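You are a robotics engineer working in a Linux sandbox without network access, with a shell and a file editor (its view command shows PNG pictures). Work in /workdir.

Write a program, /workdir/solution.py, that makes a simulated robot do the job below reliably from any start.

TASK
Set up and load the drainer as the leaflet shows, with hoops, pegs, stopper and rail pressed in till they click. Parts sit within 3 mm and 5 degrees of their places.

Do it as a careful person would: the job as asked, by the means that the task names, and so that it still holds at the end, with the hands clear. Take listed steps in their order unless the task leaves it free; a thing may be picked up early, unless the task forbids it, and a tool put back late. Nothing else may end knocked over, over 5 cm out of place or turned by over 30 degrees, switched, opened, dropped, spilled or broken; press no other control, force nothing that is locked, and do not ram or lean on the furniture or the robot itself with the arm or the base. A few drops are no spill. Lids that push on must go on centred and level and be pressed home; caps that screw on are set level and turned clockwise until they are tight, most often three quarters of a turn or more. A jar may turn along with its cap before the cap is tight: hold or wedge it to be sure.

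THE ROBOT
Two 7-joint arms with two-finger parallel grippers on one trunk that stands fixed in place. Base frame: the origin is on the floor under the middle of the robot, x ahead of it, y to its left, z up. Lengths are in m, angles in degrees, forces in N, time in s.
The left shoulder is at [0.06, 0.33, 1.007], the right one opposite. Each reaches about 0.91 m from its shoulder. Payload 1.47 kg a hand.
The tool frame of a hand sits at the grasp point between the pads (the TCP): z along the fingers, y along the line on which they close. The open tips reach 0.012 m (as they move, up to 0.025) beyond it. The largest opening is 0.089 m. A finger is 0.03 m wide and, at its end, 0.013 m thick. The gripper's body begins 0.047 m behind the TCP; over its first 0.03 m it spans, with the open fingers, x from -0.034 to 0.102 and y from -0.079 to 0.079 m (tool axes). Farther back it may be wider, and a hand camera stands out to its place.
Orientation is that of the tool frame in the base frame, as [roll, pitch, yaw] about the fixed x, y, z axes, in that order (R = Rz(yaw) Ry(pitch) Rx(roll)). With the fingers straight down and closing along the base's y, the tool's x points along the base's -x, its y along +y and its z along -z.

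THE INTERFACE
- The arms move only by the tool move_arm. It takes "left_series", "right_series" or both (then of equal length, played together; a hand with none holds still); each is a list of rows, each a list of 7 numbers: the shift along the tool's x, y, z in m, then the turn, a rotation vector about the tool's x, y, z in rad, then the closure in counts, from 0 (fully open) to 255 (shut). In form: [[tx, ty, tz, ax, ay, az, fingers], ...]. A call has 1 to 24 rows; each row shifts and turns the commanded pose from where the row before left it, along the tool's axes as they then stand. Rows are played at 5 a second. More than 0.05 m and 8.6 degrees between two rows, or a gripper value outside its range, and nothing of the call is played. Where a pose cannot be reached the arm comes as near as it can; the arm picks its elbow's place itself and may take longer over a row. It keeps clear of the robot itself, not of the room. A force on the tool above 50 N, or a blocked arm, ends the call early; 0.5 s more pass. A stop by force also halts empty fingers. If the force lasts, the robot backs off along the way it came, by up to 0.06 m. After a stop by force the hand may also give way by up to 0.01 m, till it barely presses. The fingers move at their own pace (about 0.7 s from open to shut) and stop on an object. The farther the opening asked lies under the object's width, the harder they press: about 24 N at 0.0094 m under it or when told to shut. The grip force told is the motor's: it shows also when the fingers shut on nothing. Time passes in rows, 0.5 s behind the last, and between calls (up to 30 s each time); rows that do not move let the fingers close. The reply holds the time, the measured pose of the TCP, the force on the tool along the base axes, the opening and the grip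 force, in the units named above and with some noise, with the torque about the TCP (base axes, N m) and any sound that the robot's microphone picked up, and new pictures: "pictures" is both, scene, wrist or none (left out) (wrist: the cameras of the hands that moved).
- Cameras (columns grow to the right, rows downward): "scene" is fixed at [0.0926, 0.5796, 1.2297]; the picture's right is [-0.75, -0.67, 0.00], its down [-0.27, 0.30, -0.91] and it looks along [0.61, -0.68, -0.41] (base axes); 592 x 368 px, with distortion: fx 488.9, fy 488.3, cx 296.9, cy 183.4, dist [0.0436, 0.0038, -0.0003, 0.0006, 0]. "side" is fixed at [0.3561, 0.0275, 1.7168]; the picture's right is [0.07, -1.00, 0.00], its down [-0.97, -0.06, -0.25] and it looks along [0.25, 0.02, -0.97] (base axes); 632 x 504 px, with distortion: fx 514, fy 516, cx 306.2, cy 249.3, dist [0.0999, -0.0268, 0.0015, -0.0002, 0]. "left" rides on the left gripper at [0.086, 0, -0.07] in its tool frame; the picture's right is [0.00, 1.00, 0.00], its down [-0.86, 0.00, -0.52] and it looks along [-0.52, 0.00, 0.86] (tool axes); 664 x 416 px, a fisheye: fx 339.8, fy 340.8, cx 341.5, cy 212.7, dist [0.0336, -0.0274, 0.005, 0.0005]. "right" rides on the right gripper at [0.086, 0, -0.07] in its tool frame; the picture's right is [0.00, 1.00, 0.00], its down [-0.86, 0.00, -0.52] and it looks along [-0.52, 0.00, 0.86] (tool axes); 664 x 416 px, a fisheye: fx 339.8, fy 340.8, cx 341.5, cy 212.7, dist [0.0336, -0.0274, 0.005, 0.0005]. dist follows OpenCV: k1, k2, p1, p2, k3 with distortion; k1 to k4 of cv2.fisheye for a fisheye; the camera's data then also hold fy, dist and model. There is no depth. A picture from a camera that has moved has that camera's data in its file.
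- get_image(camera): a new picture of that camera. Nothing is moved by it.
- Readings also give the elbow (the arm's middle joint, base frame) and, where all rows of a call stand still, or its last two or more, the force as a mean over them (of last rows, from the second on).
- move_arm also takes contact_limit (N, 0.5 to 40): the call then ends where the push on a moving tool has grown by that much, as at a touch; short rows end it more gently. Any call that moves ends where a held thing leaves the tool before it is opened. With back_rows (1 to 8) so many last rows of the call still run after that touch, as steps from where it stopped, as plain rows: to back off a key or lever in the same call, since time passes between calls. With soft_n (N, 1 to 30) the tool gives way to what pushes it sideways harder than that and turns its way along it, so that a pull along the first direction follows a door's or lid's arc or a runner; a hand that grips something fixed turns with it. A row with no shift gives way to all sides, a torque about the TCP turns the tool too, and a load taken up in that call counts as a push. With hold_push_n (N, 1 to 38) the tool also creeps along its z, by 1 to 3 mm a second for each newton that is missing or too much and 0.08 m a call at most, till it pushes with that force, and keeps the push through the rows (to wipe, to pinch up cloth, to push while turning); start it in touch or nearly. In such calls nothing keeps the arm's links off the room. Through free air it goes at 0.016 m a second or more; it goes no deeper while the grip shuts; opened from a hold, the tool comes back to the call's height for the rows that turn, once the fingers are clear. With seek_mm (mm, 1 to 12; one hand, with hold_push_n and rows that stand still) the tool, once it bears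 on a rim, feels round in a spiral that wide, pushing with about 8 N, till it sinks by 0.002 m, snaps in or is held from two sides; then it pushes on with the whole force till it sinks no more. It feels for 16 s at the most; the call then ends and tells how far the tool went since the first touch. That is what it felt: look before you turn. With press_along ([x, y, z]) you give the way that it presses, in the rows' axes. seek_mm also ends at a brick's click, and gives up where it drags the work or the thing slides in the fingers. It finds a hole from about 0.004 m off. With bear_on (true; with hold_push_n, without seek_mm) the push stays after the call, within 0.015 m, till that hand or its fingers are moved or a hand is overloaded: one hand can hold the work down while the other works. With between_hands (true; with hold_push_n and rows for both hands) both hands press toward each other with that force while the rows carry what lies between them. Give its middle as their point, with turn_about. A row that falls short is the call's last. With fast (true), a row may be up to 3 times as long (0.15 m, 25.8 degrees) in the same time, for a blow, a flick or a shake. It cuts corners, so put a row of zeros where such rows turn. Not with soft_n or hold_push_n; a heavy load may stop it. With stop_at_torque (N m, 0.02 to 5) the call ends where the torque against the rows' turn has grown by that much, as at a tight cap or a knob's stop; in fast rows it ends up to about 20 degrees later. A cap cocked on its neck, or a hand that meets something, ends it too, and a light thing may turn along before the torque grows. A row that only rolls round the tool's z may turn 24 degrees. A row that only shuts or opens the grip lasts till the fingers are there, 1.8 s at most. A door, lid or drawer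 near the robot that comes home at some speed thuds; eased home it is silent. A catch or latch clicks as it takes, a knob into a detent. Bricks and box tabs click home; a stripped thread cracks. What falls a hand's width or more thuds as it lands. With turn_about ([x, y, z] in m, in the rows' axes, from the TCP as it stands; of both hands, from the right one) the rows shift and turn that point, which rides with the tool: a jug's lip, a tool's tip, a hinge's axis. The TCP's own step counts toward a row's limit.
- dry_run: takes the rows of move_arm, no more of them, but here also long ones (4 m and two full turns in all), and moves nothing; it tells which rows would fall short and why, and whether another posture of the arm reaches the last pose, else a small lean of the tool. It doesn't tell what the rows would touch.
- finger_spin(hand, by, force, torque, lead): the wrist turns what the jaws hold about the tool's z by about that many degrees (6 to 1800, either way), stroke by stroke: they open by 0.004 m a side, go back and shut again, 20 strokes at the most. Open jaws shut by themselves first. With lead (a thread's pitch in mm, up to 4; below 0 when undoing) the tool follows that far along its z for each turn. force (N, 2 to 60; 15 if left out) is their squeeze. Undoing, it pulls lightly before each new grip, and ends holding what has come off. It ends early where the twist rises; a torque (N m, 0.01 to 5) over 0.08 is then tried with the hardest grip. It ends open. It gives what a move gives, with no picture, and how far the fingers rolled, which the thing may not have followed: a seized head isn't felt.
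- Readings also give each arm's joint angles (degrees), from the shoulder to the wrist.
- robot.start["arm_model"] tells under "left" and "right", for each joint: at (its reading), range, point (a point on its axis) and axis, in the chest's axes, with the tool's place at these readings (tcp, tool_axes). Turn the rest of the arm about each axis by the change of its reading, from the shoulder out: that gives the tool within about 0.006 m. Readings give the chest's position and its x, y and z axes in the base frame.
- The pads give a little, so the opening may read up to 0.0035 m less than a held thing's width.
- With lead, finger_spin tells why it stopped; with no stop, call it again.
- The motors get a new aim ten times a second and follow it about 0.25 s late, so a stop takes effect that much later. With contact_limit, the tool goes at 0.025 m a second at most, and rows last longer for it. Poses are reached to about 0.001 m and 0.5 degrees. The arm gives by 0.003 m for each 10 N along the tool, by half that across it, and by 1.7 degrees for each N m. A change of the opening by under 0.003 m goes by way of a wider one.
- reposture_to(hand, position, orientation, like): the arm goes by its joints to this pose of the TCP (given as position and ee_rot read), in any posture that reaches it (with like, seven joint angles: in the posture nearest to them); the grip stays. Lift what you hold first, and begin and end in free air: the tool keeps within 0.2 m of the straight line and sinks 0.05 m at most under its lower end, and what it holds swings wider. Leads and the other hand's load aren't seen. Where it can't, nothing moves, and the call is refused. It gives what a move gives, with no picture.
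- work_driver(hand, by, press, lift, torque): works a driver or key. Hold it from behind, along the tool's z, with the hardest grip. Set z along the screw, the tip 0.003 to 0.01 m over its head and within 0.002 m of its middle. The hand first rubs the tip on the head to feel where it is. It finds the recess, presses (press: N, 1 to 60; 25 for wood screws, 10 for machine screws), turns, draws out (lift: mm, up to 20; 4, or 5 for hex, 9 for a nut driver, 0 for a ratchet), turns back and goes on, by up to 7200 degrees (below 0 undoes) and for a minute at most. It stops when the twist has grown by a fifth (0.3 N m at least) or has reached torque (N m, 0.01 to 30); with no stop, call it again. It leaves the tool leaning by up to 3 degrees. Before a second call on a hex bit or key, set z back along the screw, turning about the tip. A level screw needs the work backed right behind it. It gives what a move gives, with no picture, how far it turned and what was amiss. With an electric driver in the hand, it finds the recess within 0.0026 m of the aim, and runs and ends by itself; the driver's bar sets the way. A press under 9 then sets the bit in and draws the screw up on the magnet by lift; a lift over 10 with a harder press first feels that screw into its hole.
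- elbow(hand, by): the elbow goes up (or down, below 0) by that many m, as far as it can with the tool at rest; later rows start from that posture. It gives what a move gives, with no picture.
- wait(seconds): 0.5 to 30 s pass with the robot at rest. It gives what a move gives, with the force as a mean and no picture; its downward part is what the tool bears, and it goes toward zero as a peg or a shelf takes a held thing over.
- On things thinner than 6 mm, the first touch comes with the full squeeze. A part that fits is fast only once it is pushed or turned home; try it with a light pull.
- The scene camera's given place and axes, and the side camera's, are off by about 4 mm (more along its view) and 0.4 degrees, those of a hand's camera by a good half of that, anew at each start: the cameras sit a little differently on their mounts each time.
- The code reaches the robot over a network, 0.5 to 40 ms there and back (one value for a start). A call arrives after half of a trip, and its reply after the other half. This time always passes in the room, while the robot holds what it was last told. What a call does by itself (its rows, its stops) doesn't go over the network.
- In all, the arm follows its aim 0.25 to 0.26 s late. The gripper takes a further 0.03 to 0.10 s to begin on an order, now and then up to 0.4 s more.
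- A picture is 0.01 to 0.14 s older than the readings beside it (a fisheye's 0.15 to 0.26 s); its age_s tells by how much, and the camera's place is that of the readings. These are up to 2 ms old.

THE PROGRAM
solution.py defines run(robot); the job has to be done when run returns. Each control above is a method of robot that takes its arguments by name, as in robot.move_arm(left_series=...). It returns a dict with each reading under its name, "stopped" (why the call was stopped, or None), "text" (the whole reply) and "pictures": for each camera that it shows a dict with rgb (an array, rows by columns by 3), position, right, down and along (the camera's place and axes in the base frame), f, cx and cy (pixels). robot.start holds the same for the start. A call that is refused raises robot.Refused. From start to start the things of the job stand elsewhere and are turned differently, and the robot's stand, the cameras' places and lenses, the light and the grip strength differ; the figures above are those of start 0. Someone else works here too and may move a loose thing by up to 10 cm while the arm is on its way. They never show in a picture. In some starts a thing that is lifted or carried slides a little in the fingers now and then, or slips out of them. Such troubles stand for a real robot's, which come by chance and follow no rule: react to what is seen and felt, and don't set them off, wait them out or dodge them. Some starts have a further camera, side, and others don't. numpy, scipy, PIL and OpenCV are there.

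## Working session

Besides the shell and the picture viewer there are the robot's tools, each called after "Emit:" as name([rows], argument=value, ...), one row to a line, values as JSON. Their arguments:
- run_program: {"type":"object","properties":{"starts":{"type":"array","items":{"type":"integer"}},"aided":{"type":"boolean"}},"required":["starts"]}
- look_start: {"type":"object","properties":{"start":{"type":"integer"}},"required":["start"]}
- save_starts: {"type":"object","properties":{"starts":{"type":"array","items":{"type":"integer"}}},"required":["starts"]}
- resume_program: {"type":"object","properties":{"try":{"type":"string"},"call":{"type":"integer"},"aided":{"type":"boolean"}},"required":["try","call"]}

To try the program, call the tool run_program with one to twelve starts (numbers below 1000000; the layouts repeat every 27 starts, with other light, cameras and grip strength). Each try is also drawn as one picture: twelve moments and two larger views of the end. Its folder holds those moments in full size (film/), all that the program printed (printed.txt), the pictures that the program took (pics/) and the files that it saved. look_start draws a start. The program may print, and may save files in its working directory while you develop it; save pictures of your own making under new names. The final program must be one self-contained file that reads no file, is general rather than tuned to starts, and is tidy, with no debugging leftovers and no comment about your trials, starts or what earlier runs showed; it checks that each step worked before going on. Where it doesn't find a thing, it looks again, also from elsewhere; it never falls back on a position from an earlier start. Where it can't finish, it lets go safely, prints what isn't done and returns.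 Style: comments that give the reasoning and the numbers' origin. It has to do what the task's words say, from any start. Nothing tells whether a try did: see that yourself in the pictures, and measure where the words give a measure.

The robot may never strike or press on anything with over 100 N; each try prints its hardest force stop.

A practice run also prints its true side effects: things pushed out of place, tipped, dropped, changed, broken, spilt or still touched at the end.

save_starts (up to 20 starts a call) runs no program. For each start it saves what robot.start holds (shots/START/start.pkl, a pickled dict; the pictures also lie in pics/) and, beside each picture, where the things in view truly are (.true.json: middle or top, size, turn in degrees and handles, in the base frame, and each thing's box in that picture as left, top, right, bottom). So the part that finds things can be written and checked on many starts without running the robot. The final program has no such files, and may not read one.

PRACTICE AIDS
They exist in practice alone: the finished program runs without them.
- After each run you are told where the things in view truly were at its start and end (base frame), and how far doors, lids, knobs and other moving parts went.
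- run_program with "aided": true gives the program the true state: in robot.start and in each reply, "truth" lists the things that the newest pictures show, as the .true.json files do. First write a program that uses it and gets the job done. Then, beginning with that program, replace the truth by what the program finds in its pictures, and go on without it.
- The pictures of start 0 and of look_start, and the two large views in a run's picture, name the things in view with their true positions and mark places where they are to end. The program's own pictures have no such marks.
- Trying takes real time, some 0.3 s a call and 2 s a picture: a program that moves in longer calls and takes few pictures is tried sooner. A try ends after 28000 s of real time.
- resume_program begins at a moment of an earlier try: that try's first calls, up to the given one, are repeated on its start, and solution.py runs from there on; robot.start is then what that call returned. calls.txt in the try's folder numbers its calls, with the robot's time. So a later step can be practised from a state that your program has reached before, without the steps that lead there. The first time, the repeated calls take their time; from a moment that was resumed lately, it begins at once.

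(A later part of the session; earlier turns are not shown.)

```bash
cd /workdir; wc -l src/*; cat src/1_geometry.py src/2_models.py
```

```text
  243 src/1_geometry.py
  209 src/2_models.py
  285 src/3_vision.py
  195 src/4_arm.py
  264 src/5_moves.py
  439 src/6_job.py
 1635 total
"""Set up and load the dish drainer as its leaflet shows.

The program carries a solid model of every part. The hand cameras find the
parts by matching the models' edges, a planner picks a hand and a grip that
are in reach and free of collisions at both ends of each transfer, and every
part is measured again in the hand, over its place, before it is set down.

Lengths are in metres unless they are written with MM or stand in a model,
and poses are 4 x 4 matrices in the robot's base frame.
"""
import functools
import itertools

import cv2
import numpy as np
from scipy.spatial.transform import Rotation

MM = 0.001
EX, EY, EZ = np.eye(3)


# ---------------------------------------------------------------- poses

def unit(v):
    v = np.asarray(v, float)
    return v / np.maximum(np.linalg.norm(v, axis=-1, keepdims=True), 1e-12)


def pose(turn=np.eye(3), place=(0, 0, 0)):
    """Poses from rotation matrices and positions; both may be stacks."""
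    turn, place = np.asarray(turn, float), np.asarray(place, float)
    out = np.zeros(np.broadcast_shapes(turn.shape[:-2], place.shape[:-1]) + (4, 4))
    out[..., :3, :3], out[..., :3, 3], out[..., 3, 3] = turn, place, 1
    return out


def at(x=0.0, y=0.0, z=0.0):
    return pose(place=(x, y, z))


def spin(vector):
    """Rotation matrices from rotation vectors."""
    vector = np.asarray(vector, float)
    flat = Rotation.from_rotvec(vector.reshape(-1, 3)).as_matrix()
    return flat.reshape(vector.shape + (3,))


def spin_of(turn):
    """Rotation vectors from rotation matrices or poses."""
    flat = Rotation.from_matrix(turn[..., :3, :3].reshape(-1, 3, 3)).as_rotvec()
    return flat.reshape(turn.shape[:-2] + (3,))


def about(axis, degrees):
    return pose(spin(np.radians(degrees) * np.asarray(axis, float)))


def inverse(T):
    back = np.swapaxes(T[..., :3, :3], -1, -2)
    out = T.copy()
    out[..., :3, :3], out[..., :3, 3:] = back, -back @ T[..., :3, 3:]
    return out


def apply(T, points):
    """The points moved by a pose; a stack of poses gives a set of points for each."""
    if T.ndim > 2:
        return np.atleast_2d(points) @ np.swapaxes(T[..., :3, :3], -1, -2) + T[..., None, :3, 3]
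    return points @ T[:3, :3].T + T[:3, 3]


def shifted(T, by):
    """The pose moved by a vector given in the base frame."""
    return pose(T[..., :3, :3], T[..., :3, 3] + by)


def angle_between(a, b):
    return np.degrees(np.arccos(np.clip(np.sum(unit(a) * unit(b), -1), -1, 1)))


def swing(a, b):
    """The smallest rotation, as a vector, that takes direction a to b."""
    return unit(np.cross(a, b)) * np.radians(angle_between(a, b))[..., None]


def apart(a, b):
    """The distance between two poses, and the angle between them in degrees."""
    return (np.linalg.norm(a[..., :3, 3] - b[..., :3, 3], axis=-1),
            np.degrees(np.linalg.norm(spin_of(inverse(a) @ b), axis=-1)))


def between(start, goal, shares):
    """The poses at the given shares of the straight way from start to goal."""
    shares = np.asarray(shares)[..., None]
    return pose(spin(shares * spin_of(goal @ inverse(start))) @ start[:3, :3],
                start[:3, 3] + shares * (goal - start)[:3, 3])


def line(start, goal, step=0.04, turn=8.0):
    """Poses on the straight way after start, at most a step and a turn (degrees) apart."""
    distance, angle = apart(start, goal)
    count = int(max(distance / step, angle / turn)) + 1
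    return between(start, goal, np.arange(1, count + 1) / count)


# ---------------------------------------------------------------- shapes
# A solid is convex and is given by two rings of corners, in mm, that run
# anticlockwise seen from above: the lower ring and the upper one.

def ring(outline, z):
    return np.column_stack([outline, np.full(len(outline), float(z))])


def rectangle(half_x, half_y, x=0, y=0, corner=0):
    signs = np.array([(1, 1), (-1, 1), (-1, -1), (1, -1)])
    middles = signs * (half_x - corner, half_y - corner) + (x, y)
    if not corner:
        return middles.astype(float)
    angles = np.radians(90 * np.arange(4)[:, None] + (0, 22.5, 45, 67.5, 90))
    arcs = corner * np.stack([np.cos(angles), np.sin(angles)], -1)
    return (middles[:, None] + arcs).reshape(-1, 2)


def circle(radius, x=0, y=0, sides=24):
    angles = np.arange(sides) * 2 * np.pi / sides
    return np.column_stack([x + radius * np.cos(angles), y + radius * np.sin(angles)])


def prism(outline, z0, z1):
    return ring(outline, z0), ring(outline, z1)


def box(x0, x1, y0, y1, z0, z1):
    return prism(rectangle(abs(x1 - x0) / 2, abs(y1 - y0) / 2,
                           (x0 + x1) / 2, (y0 + y1) / 2), z0, z1)


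def cone(r0, r1, z0, z1, sides=24):
    return ring(circle(r0, sides=sides), z0), ring(circle(r1, sides=sides), z1)


def wall(outer, inner, z0, z1):
    """The wall between two outlines, as one solid for each side."""
    return [prism(np.array([outer[i - 1], outer[i], inner[i], inner[i - 1]]), z0, z1)
            for i in range(len(outer))]


def inside(points, low, high):
    within = (points > low) & (points < high)
    return within[..., 0] & within[..., 1] & within[..., 2]


class Shape:
    """A union of convex solids, with sample points along its edges.

    marks are closed lines on faces that look up (the mouth of a socket, a
    painted line): they show as edges but need no solid of their own.
    """

    def __init__(self, solids, marks=(), spacing=3.0):
        self.corners = np.vstack([r for solid in solids for r in solid]) * MM
        self.low, self.high = self.corners.min(0), self.corners.max(0)
        self.middle, self.radius = (self.low + self.high) / 2, np.linalg.norm(self.high - self.low) / 2
        normals, offsets, lines = [], [], []
        for lower, upper in solids:
            sides = unit(np.cross(np.roll(lower, -1, 0) - lower, upper - lower))
            normals.append(np.vstack([sides, -EZ, EZ]))
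            offsets.append(np.r_[np.sum(sides * lower, 1), -lower[0, 2], upper[0, 2]] * MM)
            caps = np.tile(EZ, (len(sides), 1))
            lines += [(lower, np.roll(lower, -1, 0), sides, -caps),
                      (upper, np.roll(upper, -1, 0), sides, caps),
                      (lower, upper, np.roll(sides, 1, 0), sides)]
        self.normals, self.offsets = np.vstack(normals), np.concatenate(offsets)
        self.firsts = np.cumsum([0] + [len(n) for n in normals[:-1]])
        self.spacing = spacing * MM
        if spacing:
            self.sample_edges(lines, marks, spacing)

    def sample_edges(self, lines, marks, spacing):
        """Keep, for each sample, its direction and the two faces that meet there."""
        solid_count = sum(len(line[0]) for line in lines)
        for mark in marks:
            up = np.tile(EZ, (len(mark), 1))
            lines = lines + [(mark, np.roll(mark, -1, 0), up, up)]
        start, end, first, second = (np.vstack(column) for column in zip(*lines))
        length = np.linalg.norm(end - start, axis=1)
        reached = np.cumsum(length)
        stations = np.arange(spacing / 2, reached[-1], spacing)
        i = np.searchsorted(reached, stations)
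        along = unit(end - start)[i]
        points = (end[i] - along * (reached[i] - stations)[:, None]) * MM
        first, second, marked = first[i], second[i], i >= solid_count
        smooth = (angle_between(first, second) < 31) & ~marked
        # Probe the three quarters round an edge that its own solid leaves
        # free. With one or all three filled, two solids merely join there.
        filled = sum((self.distance(points + 0.2 * MM * side) < 0).astype(int)
                     for side in (first - second, second - first, first + second))
        buried = self.distance(points + 0.2 * MM * (first + second)) < 0
        keep = np.where(smooth | marked, ~buried, filled == 0)
        self.points, self.along, self.smooth = points[keep], along[keep], smooth[keep]
        self.first, self.second = first[keep], second[keep]

    def distance(self, points):
        """Signed distance, a little short beyond edges and corners."""
        heights = self.normals @ points.T - self.offsets[:, None]
        return functools.reduce(np.minimum, (faces.max(0) for faces in np.split(heights, self.firsts[1:])))

    def nearest(self, points, far):
        """For each set of points, the least distance from the shape, up to `far`."""
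        close = inside(points, self.low - far, self.high + far)
        distances = np.full(close.shape, far)
        if close.any():
            distances[close] = self.distance(points[close])
        return distances.min(-1, initial=far)

    def hides(self, points, eye):
        """Which points the shape hides from the eye (both in its own frame)."""
        rays = eye - points
        share = np.clip(np.sum((self.middle - points) * rays, 1) / np.sum(rays * rays, 1), 0, 1)
        near = np.linalg.norm(points + share[:, None] * rays - self.middle, axis=1) < self.radius
        hidden = np.zeros(len(points), bool)
        if near.any():
            here = points[near] @ self.normals.T - self.offsets
            there = self.normals @ eye - self.offsets
            with np.errstate(divide="ignore", invalid="ignore"):
                crossing = here / (here - there)
            enters = np.where(here > 0, np.where(there > 0, 2, crossing), 0)
            leaves = np.where(there > 0, crossing, 1)
            crossed = (np.maximum.reduceat(enters, self.firsts, axis=1)
                       < np.minimum.reduceat(leaves, self.firsts, axis=1))
            outside = np.maximum.reduceat(there, self.firsts) > 0   # not the camera's own case
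            hidden[near] = crossed[:, outside].any(1)
        return hidden

    def facing(self, eye):
        """Edge samples that face the eye: creases, and the outline of round sides."""
        rays = eye - self.points
        first, second = np.sum(rays * self.first, 1) > 0, np.sum(rays * self.second, 1) > 0
        return np.flatnonzero(np.where(self.smooth, first != second, first | second))

    def skin(self, chosen):
        """The samples lifted just off the surface, so that they do not hide themselves."""
        return self.points[chosen] + 0.3 * MM * (self.first[chosen] + self.second[chosen])


# ---------------------------------------------------------------- the parts
# All sizes are in mm and were measured on the parts. Each part's frame has its
# origin under its foot and z up, as it stands in the finished drainer.

FLOOR = 8                                   # the tray's floor and the seat of every socket
HOOP_SLOTS = [(-110, 0), (-80, 0), (-50, 0)]
PEG_SOCKETS = [(8, 35), (8, -35)]
DRAIN = (75, -52)
RAIL_SLOT = (117, 15)

BASE = Shape(
    [prism(rectangle(131.5, 71.5, corner=8.5), 0, FLOOR)]
    + wall(rectangle(135, 75, corner=12), rectangle(131.5, 71.5, corner=8.5), 0, 16)
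    + [prism(rectangle(9.5, 28.5, *p), FLOOR, 20) for p in HOOP_SLOTS]
    + [box(-120, -40, 31 * s, 36 * s, FLOOR, 30) for s in (1, -1)]
    + [prism(circle(12, *p), FLOOR, 20) for p in PEG_SOCKETS]
    + [prism(circle(12, *DRAIN), FLOOR, 16), prism(rectangle(9.5, 53.5, *RAIL_SLOT), FLOOR, 20)],
    [ring(rectangle(6.7, 25.7, *p), 20) for p in HOOP_SLOTS]
    + [ring(circle(7.7, *p), 20) for p in PEG_SOCKETS]
    + [ring(circle(6.6, *DRAIN), 16), ring(rectangle(6.7, 50.7, *RAIL_SLOT), 20)],
    spacing=4)

# The parts board, with z = 0 on its top. Its holders are things to keep off.
BOARD_HALF, BOARD_THICKNESS = (330, 140), 12
HOLDERS = ([(9.5, 28.5, x, -94.5, 8) for x in (-110, -65, -20)]
           + [(9.5, 53.5, 185, 55.5, 8), (21.5, 5, 240, -94.5, 25)])
BOARD = Shape(
    [prism(rectangle(*BOARD_HALF), -BOARD_THICKNESS, 0)]
    + [prism(rectangle(*h[:4]), 0, h[4]) for h in HOLDERS]
    + [prism(circle(10.5, x, -94.5), 0, 8) for x in (30, 75)]
    + [box(x + 8 * s, x + 12 * s, 5, 116, 0, 65) for x in (-196, -261) for s in (1, -1)],
    spacing=5)

# What surrounds the board, in its frame: the table, the leaflet that leans back
# behind it, the crate at one end and the kitchen things at the other.
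ROOM = Shape([box(-900, 900, -160, 450, -60, -BOARD_THICKNESS),
              (ring(rectangle(215, 103, 0, 247), -BOARD_THICKNESS), ring(rectangle(215, 10, 0, 340), 258)),
              box(348, 750, -101, 290, -BOARD_THICKNESS, 40),
              box(-800, -345, -140, 170, -BOARD_THICKNESS, 60),
              box(-800, -215, 170, 350, -BOARD_THICKNESS, 200)], spacing=15)

HOOP = Shape([box(-6, 6, -25, 25, 0, 17.5), box(-6, 6, -25, 25, 69, 78)]
             + [box(-6, 6, 18 * s, 25 * s, 17.5, 69) for s in (1, -1)])
PEG = Shape([cone(7, 7, 0, 57), cone(7, 6.3, 57, 57.7)], spacing=2)
STOPPER = Shape([cone(6, 6, 0, 8), cone(8.8, 8.8, 8, 23.6)], spacing=1.5)
RAIL = Shape([box(-6, 6, -50, 50, 0, 15.5)]
             + [box(-2.7, 2.7, 42.4 * s, 48.4 * s, 15.5, 120) for s in (1, -1)]
             + [box(-2.7, 2.7, -42.4, 42.4, z, z + 10) for z in (41, 101)])
# The cup's hook is on its +x side; two pairs of ribs form the divider's groove.
CUP = Shape([box(-26, 13, -34.4, 34.4, 0, 3)]
            + wall(rectangle(22, 36.8, -6.5), rectangle(19.5, 34.4, -6.5), 0, 84)
            + [box(13.5, 28.4, -35, 35, 84, 86.7), box(26, 28.4, -35, 35, 71.5, 84)]
            + [box(x, x + 3, 2 * s, 5.2 * s, 3, 77) for x in (-26, 10) for s in (1, -1)])
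DIVIDER = Shape([box(-18.5, 18.5, -1.5, 1.5, 0, 84), box(-13.5, 13.5, -6, 6, 84, 99)])
# The saucer's z is its axis and points to its hollow side.
SAUCER = Shape([cone(30, 60, 0, 9.5, 48), cone(60, 60, 9.5, 14, 48)],
               [ring(circle(60.1, sides=48), 9.5)], spacing=4)
GLASS = Shape([cone(28.3, 23.7, 0, 71.5, 36)])    # upside down, mouth at z = 0


def tip_reach(opening):
    """How far the finger tips stand beyond the TCP: the fingers swing on 60 mm links."""
    return np.sqrt(0.06 ** 2 - (opening / 2 - 0.007) ** 2) - 0.035


@functools.lru_cache(maxsize=None)
def hand_shape(opening_mm):
    """The gripper, its camera and the wrist, in the tool frame."""
    half, tip = opening_mm / 2, tip_reach(opening_mm * MM) / MM
    solids = [box(-34, 34, -52, 52, -155, -46), box(-57, -33, -18, 18, -122, -78),
              box(34, 80, -8, 8, -132, -88), box(73, 110, -17, 17, -106, -64), cone(40, 40, -250, -155, 8),
              box(-8, 8, -86, 86, -90, -70), (ring(rectangle(8, 86), -70), ring(rectangle(8, 76), -46))]
    for s in (1, -1):
        solids += [box(-15, 15, s * half, s * (half + 7), tip - 38, tip),
                   box(-12, 12, s * half, s * (half + 13), tip - 40, tip - 10),
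                   (ring(rectangle(15, 17, 0, s * (half + 19)), tip - 66),
                    ring(rectangle(15, 7, 0, s * (half + 11)), tip - 38))]
    return Shape(solids, spacing=0)


# Colours as log(red / green), log(blue / green) and log(brightness / the
# picture's median), each with its tolerance. Shade changes only the last.
COLOURS = {"teal": ((-0.65, -0.05, 0.0), (0.22, 0.15, 1.0)),
           "orange": ((0.52, -0.85, 0.3), (0.15, 0.22, 1.0)),
           "amber": ((0.38, -0.42, -0.2), (0.13, 0.17, 0.7)),
           "blue": ((-0.22, 0.40, -0.2), (0.18, 0.20, 1.0)),
           "black": ((0.03, -0.06, -1.15), (0.15, 0.15, 0.35)),
           "pale": ((0.02, -0.05, 0.65), (0.13, 0.13, 0.5)),
           "brown": ((0.13, -0.11, -0.2), (0.13, 0.13, 0.4))}


def lattice(xs, ys, zs):
    return np.array(list(itertools.product(xs, ys, zs)), float)


LEANS = sorted({s * a for s in (1, -1) for a in (0, 10, 20, 30, 45, 60, 70, 80, 90, 105, 120, 135, 150)})
ALL_ROUND = range(0, 180, 30)


def pinch(point, across, width, cost=0.0, toward=-EZ, leans=LEANS, turns=(0,)):
    """The grips that close on a point (mm) of a part, as (frame, width, cost).

    The hand may lean about the line on which it closes and have its camera on
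    either side. It is best along `toward`, the way in which the part is pushed.
    """
    return [(about(EZ, turn) @ pose(np.column_stack([np.cross(y, toward), y, toward]), np.array(point) * MM)
             @ about(EY, lean), width * MM, cost + (lean / 75) ** 2)
            for y in (across, -across) for lean in leans for turn in turns]


class Kind:
    """What the parts of one kind have in common.

    core: points inside the part (mm) that show its colour from every side.
    stances: the ways it can rest, as turns; the first is how it is laid out.
    twins: the turns about its z that leave it the same (more than two: it is round).
    """

    def __init__(self, name, shape, colour, core, stances=(np.eye(4),), twins=(0,), grips=()):
        self.name, self.shape, self.round = name, shape, len(twins) > 2
        self.colour, self.core = list(COLOURS).index(colour), np.asarray(core, float) * MM
        self.twins = np.array([about(EZ, angle) for angle in twins])
        self.stances = [shifted(s, -apply(s, shape.corners)[:, 2].min() * EZ
                                - apply(s, shape.middle) * (1, 1, 0)) for s in stances]
        self.frames, self.widths, self.costs = (np.array([g[i] for g in grips]) for i in range(3))


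UPRIGHT, INVERTED, ROUND = np.eye(4), about(EX, 180), range(0, 360, 30)
TRAY = Kind("base", BASE, "pale", lattice((-25, 40, 95), (-20, 20, 55), (FLOOR,)))
PARTS_BOARD = Kind("board", BOARD, "brown", lattice((-300, -150, 150, 300), (-125, -40), (0,)))
SURROUNDINGS = Kind("room", ROOM, "pale", ())
HOOPS = Kind("hoop", HOOP, "teal",
             np.vstack([lattice((0,), (-21.5, 21.5), (12, 32, 52, 73)), lattice((0,), (-7, 7), (12, 73))]),
             (UPRIGHT, about(EY, 90), about(EX, 90)), (0, 180),
             pinch((0, 0, 72), EX, 12) + pinch((0, 0, 68), EY, 50, 0.5))
PEGS = Kind("peg", PEG, "orange", lattice((0,), (0,), (13, 23, 33, 43, 53)),
            (UPRIGHT, about(EY, 90)), ROUND, pinch((0, 0, 48), EY, 14, turns=ALL_ROUND))
STOPPERS = Kind("stopper", STOPPER, "black", lattice((-4, 4), (-4, 4), (12, 20)),
                (UPRIGHT, about(EY, 90), INVERTED), ROUND, pinch((0, 0, 19), EY, 17.6, turns=ALL_ROUND))
RAILS = Kind("rail", RAIL, "teal", lattice((0,), (-44, -22, 0, 22, 44), (12,)),
             (UPRIGHT, about(EY, 91.5)), (0, 180),
             pinch((0, 0, 106), EX, 5.4) + pinch((0, 45.4, 78), EY, 6, 2) + pinch((0, -45.4, 78), EY, 6, 2))
CUPS = Kind("cup", CUP, "pale", lattice((-24, 11), (-32, 0, 32), (40, 80)),
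            (UPRIGHT, about(EY, -90), about(EX, 90), about(EX, -90), about(EY, 80), INVERTED),
            grips=pinch((0, 0, 78), EX, 56.9) + pinch((-6.5, 0, 72), EY, 73.6, 0.3)
            + pinch((-6.5, 35.6, 76), EY, 2.4, 1.5) + pinch((-6.5, -35.6, 76), EY, 2.4, 1.5))
# Held by the very end of its head, the divider goes home with the pads still above the cup.
DIVIDERS = Kind("divider", DIVIDER, "teal",
                np.vstack([lattice((-13, 13), (0,), (6, 30, 54, 78)), lattice((-8, 8), (0,), (92,))]),
                (about(EX, 87), about(EY, 90)), (0, 180),
                pinch((0, 0, 101.5), EX, 27, leans=(-85, -80, 80, 85))
                + pinch((0, 0, 92), EX, 27, 0.3) + pinch((0, 0, 92), EY, 12, 0.3)
                + pinch((0, 0, 62), EX, 37, 0.3) + pinch((8, 0, 62), EY, 3, 0.5) + pinch((-8, 0, 62), EY, 3, 0.5))
# A saucer lines up with the pads, so they must lie on its wall, which slopes by 18 degrees.
SAUCERS = Kind("saucer", SAUCER, "blue", ring(circle(60, sides=24), 12),
               (about(EY, 90), UPRIGHT, INVERTED), range(0, 360, 15),
               pinch((51, 0, 9), unit((-9.5, 0, 30)), 4.7, toward=unit((-30, 0, -9.5)),
                     leans=(0,), turns=range(0, 360, 15)))
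GLASSES = Kind("glass", GLASS, "amber", lattice((-10, 10), (-10, 10), (30, 66)),
               (UPRIGHT, about(EY, 86.3), INVERTED), range(0, 360, 15),
               pinch((0, 0, 65), EY, 49, leans=(-60, -45, -30, -20, -10, 0, 10, 20, 30, 45, 60), turns=range(0, 180, 15)))


class Thing:
    """One thing in the room, as the program believes it to be."""

    def __init__(self, kind, place):
        self.kind, self.shape, self.pose = kind, kind.shape, place
        self.outlined = None

    def outline(self):
        """Its edge samples in the base frame, and the box round them."""
        if self.outlined is None or self.outlined[0] is not self.pose:
            points = apply(self.pose, self.shape.points)
            self.outlined = self.pose, points, points.min(0) - 2 * MM, points.max(0) + 2 * MM
        return self.outlined[1:]

    @property
    def middle(self):
        return apply(self.pose, self.shape.middle)

    def twin_of(self, goal):
        """Of the poses in which the thing looks as it would at the goal, the one nearest its own."""
        if self.kind.round:
            return pose(spin(swing(self.pose[:3, 2], goal[:3, 2])) @ self.pose[:3, :3], goal[:3, 3])
        return min(goal @ self.kind.twins, key=lambda twin: apart(self.pose, twin)[1])

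    def misfit(self, goal):
        """How far its middle is from where the goal has it, and by how many degrees it is turned."""
        centre = at(*self.shape.middle)
        return apart(self.pose @ centre, self.twin_of(goal) @ centre)


def gaps(shape, places, things, far):
    """For each of the poses, how near the shape comes to any of the things, up to `far`.

    Its corners are held against their faces, and their edges against its faces.
    """
    corners = apply(places, shape.corners)
    low, high = corners.min((0, 1)) - far, corners.max((0, 1)) + far
    least, edges = np.full(len(places), far), [np.zeros((0, 3))]
    for thing in things:
        points, bottom, top = thing.outline()
        if np.all((bottom < high) & (top > low)):
            least = np.minimum(least, thing.shape.nearest(apply(inverse(thing.pose) @ places, shape.corners), far))
            edges.append(points[inside(points, low, high)])
    return np.minimum(least, shape.nearest(apply(inverse(places), np.vstack(edges)), far))
```

```bash
cd /workdir; cat src/3_vision.py
```

```text
# ---------------------------------------------------------------- pictures

def edge_field(image):
    """Edge contrast times (cos, sin) of twice the gradient's angle, from all three colours."""
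    gx, gy = (cv2.Scharr(image, cv2.CV_32F, *d, scale=1 / 32) for d in ((1, 0), (0, 1)))
    total = np.ones((1, 3), np.float32)
    field = np.dstack([cv2.transform(gx * gx - gy * gy, total), cv2.transform(2 * gx * gy, total)])
    size = np.sqrt(cv2.magnitude(field[..., 0], field[..., 1])) + 1e-3
    # Contrast is taken relative to the local brightness, so shade counts like sun.
    level = cv2.GaussianBlur(cv2.transform(image, total / 3), (0, 0), 3) + 25
    return field / (size * level)[..., None]


def sample(image, pixels):
    pixels = pixels.astype(np.float32)
    return cv2.remap(image, pixels[..., 0], pixels[..., 1], cv2.INTER_LINEAR)


class Sight:
    """What the camera of an arm sees with the tool at a pose; hands are (shape, pose)."""

    def __init__(self, arm, tool, hands):
        self.arm, self.tool, self.hands = arm, tool, hands

    @property
    def camera(self):
        return self.tool @ self.arm.mount

    def project(self, points):
        """Pixels of points, by OpenCV's fisheye model."""
        lens, local = self.arm.lens, apply(inverse(self.camera), points)
        aside = np.hypot(local[..., 0], local[..., 1]) + 1e-9
        angle = np.arctan2(aside, local[..., 2])
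        bent = angle * np.polyval([*lens["dist"][::-1], 1], angle ** 2)
        scale = (bent / aside)[..., None] * (lens["f"], lens["fy"])
        return local[..., :2] * scale + (lens["cx"], lens["cy"])

    def shows(self, points, blockers=()):
        """Which points lie in the picture and behind neither a hand nor a blocker."""
        camera, pixels = self.camera, self.project(points)
        height, width = self.arm.lens["rgb"].shape[:2]
        seen = np.all((pixels > 6) & (pixels < (width - 6, height - 6)), -1)
        seen &= angle_between(points - camera[:3, 3], camera[:3, 2]) < 58   # the corners are black
        for shape, place in [*self.hands, *blockers]:
            back = inverse(place)
            seen[seen] = ~shape.hides(apply(back, points[seen]), apply(back, camera[:3, 3]))
        return seen


class View(Sight):
    """A picture that the camera of an arm has taken where it is now."""

    def __init__(self, rgb, arm, hands):
        super().__init__(arm, arm.pose, hands)
        self.image = cv2.GaussianBlur(rgb.astype(np.float32), (0, 0), 0.6)
        self.edges = edge_field(self.image)

    def tints(self):
        """How well each pixel fits each of the colours (0 to 255)."""
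        red, green, blue = cv2.split(np.log(self.image + 4))
        measures = np.dstack([red - green, blue - green, green - np.median(green)])
        return np.dstack([255 * np.exp(-0.5 * np.sum(((measures - middle) / spread) ** 2, -1))
                          for middle, spread in np.float32(list(COLOURS.values()))]).astype(np.uint8)


class Trace:
    """The edges of one thing in one view, and the picture's edges near each of them."""

    PEAKS = 5

    def __init__(self, thing, view, scene, window):
        shape, place, camera = thing.shape, thing.pose, view.camera
        chosen = shape.facing(apply(inverse(place), camera[:3, 3]))
        blockers = [(t.shape, t.pose) for t in scene if t is not thing] + [(shape, place)]
        chosen = chosen[view.shows(apply(place, shape.skin(chosen)), blockers)]
        self.thing, self.view, self.chosen = thing, view, chosen
        self.points = apply(place, shape.points[chosen])
        self.pixels = view.project(self.points)
        if not len(chosen):
            return
        slopes = np.stack([view.project(self.points + 1e-4 * e) - self.pixels
                           for e in np.eye(3)], -1) / 1e-4
        tangent = np.einsum("nij,nj->ni", slopes, shape.along[chosen] @ place[:3, :3].T)
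        self.normal = unit(tangent[:, ::-1] * (1, -1))
        self.slope = np.einsum("ni,nij->nj", self.normal, slopes)
        # Errors along an edge go together, so 20 pixels of it count as one reading.
        self.weight = np.linalg.norm(tangent, axis=1) * shape.spacing / 20
        self.find_peaks(window)

    def find_peaks(self, window):
        steps = np.arange(-window, window + 0.1, 0.5)
        nx, ny = self.normal.T
        field = sample(self.view.edges, self.pixels[:, None] + steps[:, None] * self.normal[:, None])
        line = field[..., 0] * (nx * nx - ny * ny)[:, None] + field[..., 1] * (2 * nx * ny)[:, None]
        before, here, after = line[:, :-4], line[:, 2:-2], line[:, 4:]
        is_peak = (here > line[:, 1:-3]) & (here >= line[:, 3:-1])
        # Grain gives contrasts of up to 0.012; from 0.04 on an edge is beyond doubt.
        strength = np.where(is_peak, np.clip((here - 0.012) / 0.03, 0, 1), 0)
        vertex = 0.5 * (before - after) / np.minimum(before - 2 * here + after, -1e-6)
        best = np.argsort(-strength * here, axis=1)[:, :self.PEAKS]
        self.offsets = np.take_along_axis(steps[2:-2] + np.clip(vertex, -0.5, 0.5), best, 1)
        self.strength = np.take_along_axis(strength, best, 1)

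    def slopes_for(self, centre, axes):
        """Pixels across each edge for a shift along, and a turn about, the given axes."""
        return np.hstack([self.slope @ axes, np.cross(self.points - centre, self.slope) @ axes])

    def agreement(self):
        """For each edge sample, how well an edge of the picture lies on it (0 to 1)."""
        return (self.strength * np.exp(-0.5 * (self.offsets / 1.2) ** 2)).max(1)


def traces(things, views, scene, window=3):
    found = (Trace(thing, view, scene, window) for thing in things for view in views)
    return [t for t in found if len(t.chosen) >= 8]


def doubt(shift, turn, axes=np.eye(3), lever=np.zeros(3)):
    """How far a pose may be off: mm along, and degrees about, each of three axes.

    lever leads from the point about which the thing turns to its middle.
    """
    spread = np.zeros((6, 6))
    spread[:3, :3] = axes * np.asarray(shift) * MM
    spread[3:, 3:] = axes * np.radians(turn)
    spread[:3, 3:] = np.cross(spread[3:, 3:].T, lever).T
    return spread


def settle_edges(slopes, found, start, blur, tries):
    """The most likely unknowns (in units of their doubt), by annealed soft matching.

    Each edge sample is drawn to the picture's edges near it. The pull reaches
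    `blur` pixels at first and narrows, so that close parallel edges sort
    themselves out. Several starting guesses are run and the best one is kept.
    """
    offsets, strength, weight = (np.concatenate([getattr(t, k) for t in found])
                                 for k in ("offsets", "strength", "weight"))
    guesses = start + np.random.default_rng(0).normal(size=(tries, len(start))) * 0.8
    guesses[0] = start
    for width in np.geomspace(blur, 0.7, 14):
        misses = offsets - ((guesses - start) @ slopes.T)[..., None]
        pulls = strength * np.exp(-0.5 * (misses / width) ** 2)
        support = pulls.sum(-1) + 0.08
        score = np.log(support) @ weight - 0.5 * np.sum(guesses ** 2, 1)
        trust = weight / support / width ** 2
        stiffness = slopes.T * (trust * pulls.sum(-1))[:, None] @ slopes + np.eye(len(start))
        force = (trust * (pulls * misses).sum(-1)) @ slopes - guesses
        guesses = guesses + np.linalg.solve(stiffness, force[..., None])[..., 0]
    return guesses[np.argmax(score)]


def fit(doubts, views, scene, window=10, arms=()):
    """Move the things (doubts: thing -> doubt) so that their edges match the views.

    With arms, the mounts of their cameras are fitted as well. The robot's data
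    have them about 3 mm and 0.25 degrees off.
    """
    owners = [*doubts, *arms]
    spreads = {**doubts, **{arm: doubt(3.5, 0.3) for arm in arms}}
    first = {**{t: t.pose for t in doubts}, **{arm: arm.mount for arm in arms}}
    slots = {owner: slice(6 * i, 6 * i + 6) for i, owner in enumerate(owners)}
    unknowns = np.zeros(6 * len(owners))
    for reach, tries in ((window, 1 if arms else 12), (max(window / 2, 4), 1), (4, 1)):
        found = traces(doubts, views, scene, reach)
        if not found:
            return []
        rows = []
        for t in found:
            row = np.zeros((len(t.points), len(unknowns)))
            row[:, slots[t.thing]] = t.slopes_for(t.thing.middle, np.eye(3)) @ spreads[t.thing]
            if t.view.arm in arms:
                camera = t.view.camera
                row[:, slots[t.view.arm]] = (-t.slopes_for(camera[:3, 3], camera[:3, :3])
                                             @ spreads[t.view.arm])
            rows.append(row)
        unknowns = settle_edges(np.vstack(rows), found, unknowns, reach / 3, tries)
        for owner in owners:
            shift, turn = np.split(spreads[owner] @ unknowns[slots[owner]], 2)
            if owner in doubts:
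                middle = apply(first[owner], owner.shape.middle)
                owner.pose = pose(spin(turn), middle + shift) @ at(*-middle) @ first[owner]
            else:
                owner.mount = first[owner] @ pose(spin(turn), shift)
    return traces(doubts, views, scene)


def match(found):
    """The share of the traced edges that the pictures bear out."""
    total = sum(t.weight.sum() for t in found)
    return sum(t.agreement() @ t.weight for t in found) / total if total else 0.0


def tint(thing, views, scene):
    """How well the thing's core shows its colour where nothing else hides it."""
    core, values = apply(thing.pose, thing.kind.core), []
    blockers = [(t.shape, t.pose) for t in scene if t is not thing]
    for view in views:
        seen = view.shows(core + 0.5 * MM * EZ, blockers)
        if seen.any():
            values.append(sample(view.tints[..., thing.kind.colour], view.project(core[seen])[None])[0])
    return np.concatenate(values).mean() / 255 if values else 0.0


class Search:
    """Looks for things by stacking the views, as seen from above, level by level.

    An edge or a colour that really lies at a level falls on the same spot in
    all views; anything higher or lower is smeared out.
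    """

    BINS = 8

    def __init__(self, views, low, high, cell):
        self.views, self.cell, self.low = views, cell, np.array(low[:2])
        self.size = 8 * np.ceil((np.array(high[:2]) - self.low) / cell / 8).astype(int)
        self.levels = {}

    def level(self, index):
        """Evidence for edges in each of the directions, then for each colour."""
        if index not in self.levels:
            # Projecting every eighth point is enough: the lens bends smoothly.
            xs, ys = (low + self.cell * (np.arange(-8, n + 8, 8) + 3.5) for low, n in zip(self.low, self.size))
            points = lattice(xs, ys, (index * 2 * self.cell,))
            edges = tints = count = 0
            for view in self.views:
                coarse = np.column_stack([view.project(points), view.shows(points)])
                fine = cv2.resize(np.float32(coarse).reshape(len(xs), len(ys), 3), None, fx=8, fy=8)[8:-8, 8:-8]
                seen = np.float32(fine[..., 2:] > 0.75)
                field = edge_field(sample(view.image, fine))
                edges = edges + seen * field / (cv2.magnitude(field[..., 0], field[..., 1])[..., None] + 0.04)
                tints, count = tints + seen * sample(view.tints, fine), count + seen
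            edges, tints = edges / np.maximum(count, 1.5), tints / np.maximum(count, 1.5) / 255
            angles = 2 * np.pi * np.arange(self.BINS) / self.BINS
            maps = [cv2.dilate(edges @ np.float32([np.cos(a), np.sin(a)]), np.ones((3, 3))) for a in angles]
            self.levels[index] = np.stack(maps + list(np.moveaxis(tints, -1, 0))).astype(np.float16)
        return self.levels[index]

    def template(self, kind, stance):
        """The level edges that show from above, and their directions."""
        shape, eye = kind.shape, apply(inverse(stance), np.array([0.01, 0.02, 2.0]))
        chosen = shape.facing(eye)
        chosen = chosen[~shape.hides(shape.skin(chosen), eye)]
        along = shape.along[chosen] @ stance[:3, :3].T
        level = np.flatnonzero(np.abs(along[:, 2]) < 0.6)
        level = level[np.random.default_rng(0).permutation(len(level))[:90]]
        return apply(stance, shape.points[chosen[level]]), along[level]

    def gather(self, points, channels, cache):
        """The mean evidence under the points, for every place of their origin."""
        total = np.zeros(self.size, np.float32)
        steps = np.round(points / (self.cell, self.cell, 2 * self.cell)).astype(int)
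        for (i, j, k), channel in zip(steps, channels):
            if (k, channel) not in cache:
                cache[k, channel] = self.level(k)[channel].astype(np.float32)
            source = cache[k, channel][max(i, 0):max(self.size[0] + i, 0), max(j, 0):max(self.size[1] + j, 0)]
            total[max(-i, 0):, max(-j, 0):][:source.shape[0], :source.shape[1]] += source
        return total / len(points)

    def guesses(self, kind, stances, heights, count):
        """The likeliest poses of a kind, resting in one of the stances at one of the heights."""
        found = []
        for stance in stances:
            points, along = self.template(kind, stance)
            core, cache = apply(stance, kind.core), {}
            span = 360 / len(kind.twins) if abs(stance[2, 2]) > 0.9 else 360
            turns = int(np.radians(span) * np.hypot(*points.T[:2]).max() / (2.5 * self.cell)) + 1
            if kind.round and abs(stance[2, 2]) > 0.9:
                turns = 1
            options = [at(z=z) @ about(EZ, yaw) for z in heights for yaw in np.arange(turns) * span / turns]
            best, which = np.full(self.size, -1.0, np.float32), np.zeros(self.size, int)
            for n, option in enumerate(options):
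                dx, dy, _ = (along @ option[:3, :3].T).T
                bins = np.round(-np.arctan2(dy, dx) / np.pi * self.BINS).astype(int) % self.BINS
                score = ((self.gather(apply(option, points), bins, cache) + 0.05)
                         * (self.gather(apply(option, core), [self.BINS + kind.colour] * len(core), cache) + 0.1))
                which[score > best] = n
                best = np.maximum(best, score)
            for i, j in np.argwhere(best == cv2.dilate(best, np.ones((9, 9)))):
                found.append((best[i, j], at(*(self.low + self.cell * np.array([i, j]))) @ options[which[i, j]] @ stance))
        found.sort(key=lambda entry: -entry[0])
        return [place for _, place in found[:count]]
```

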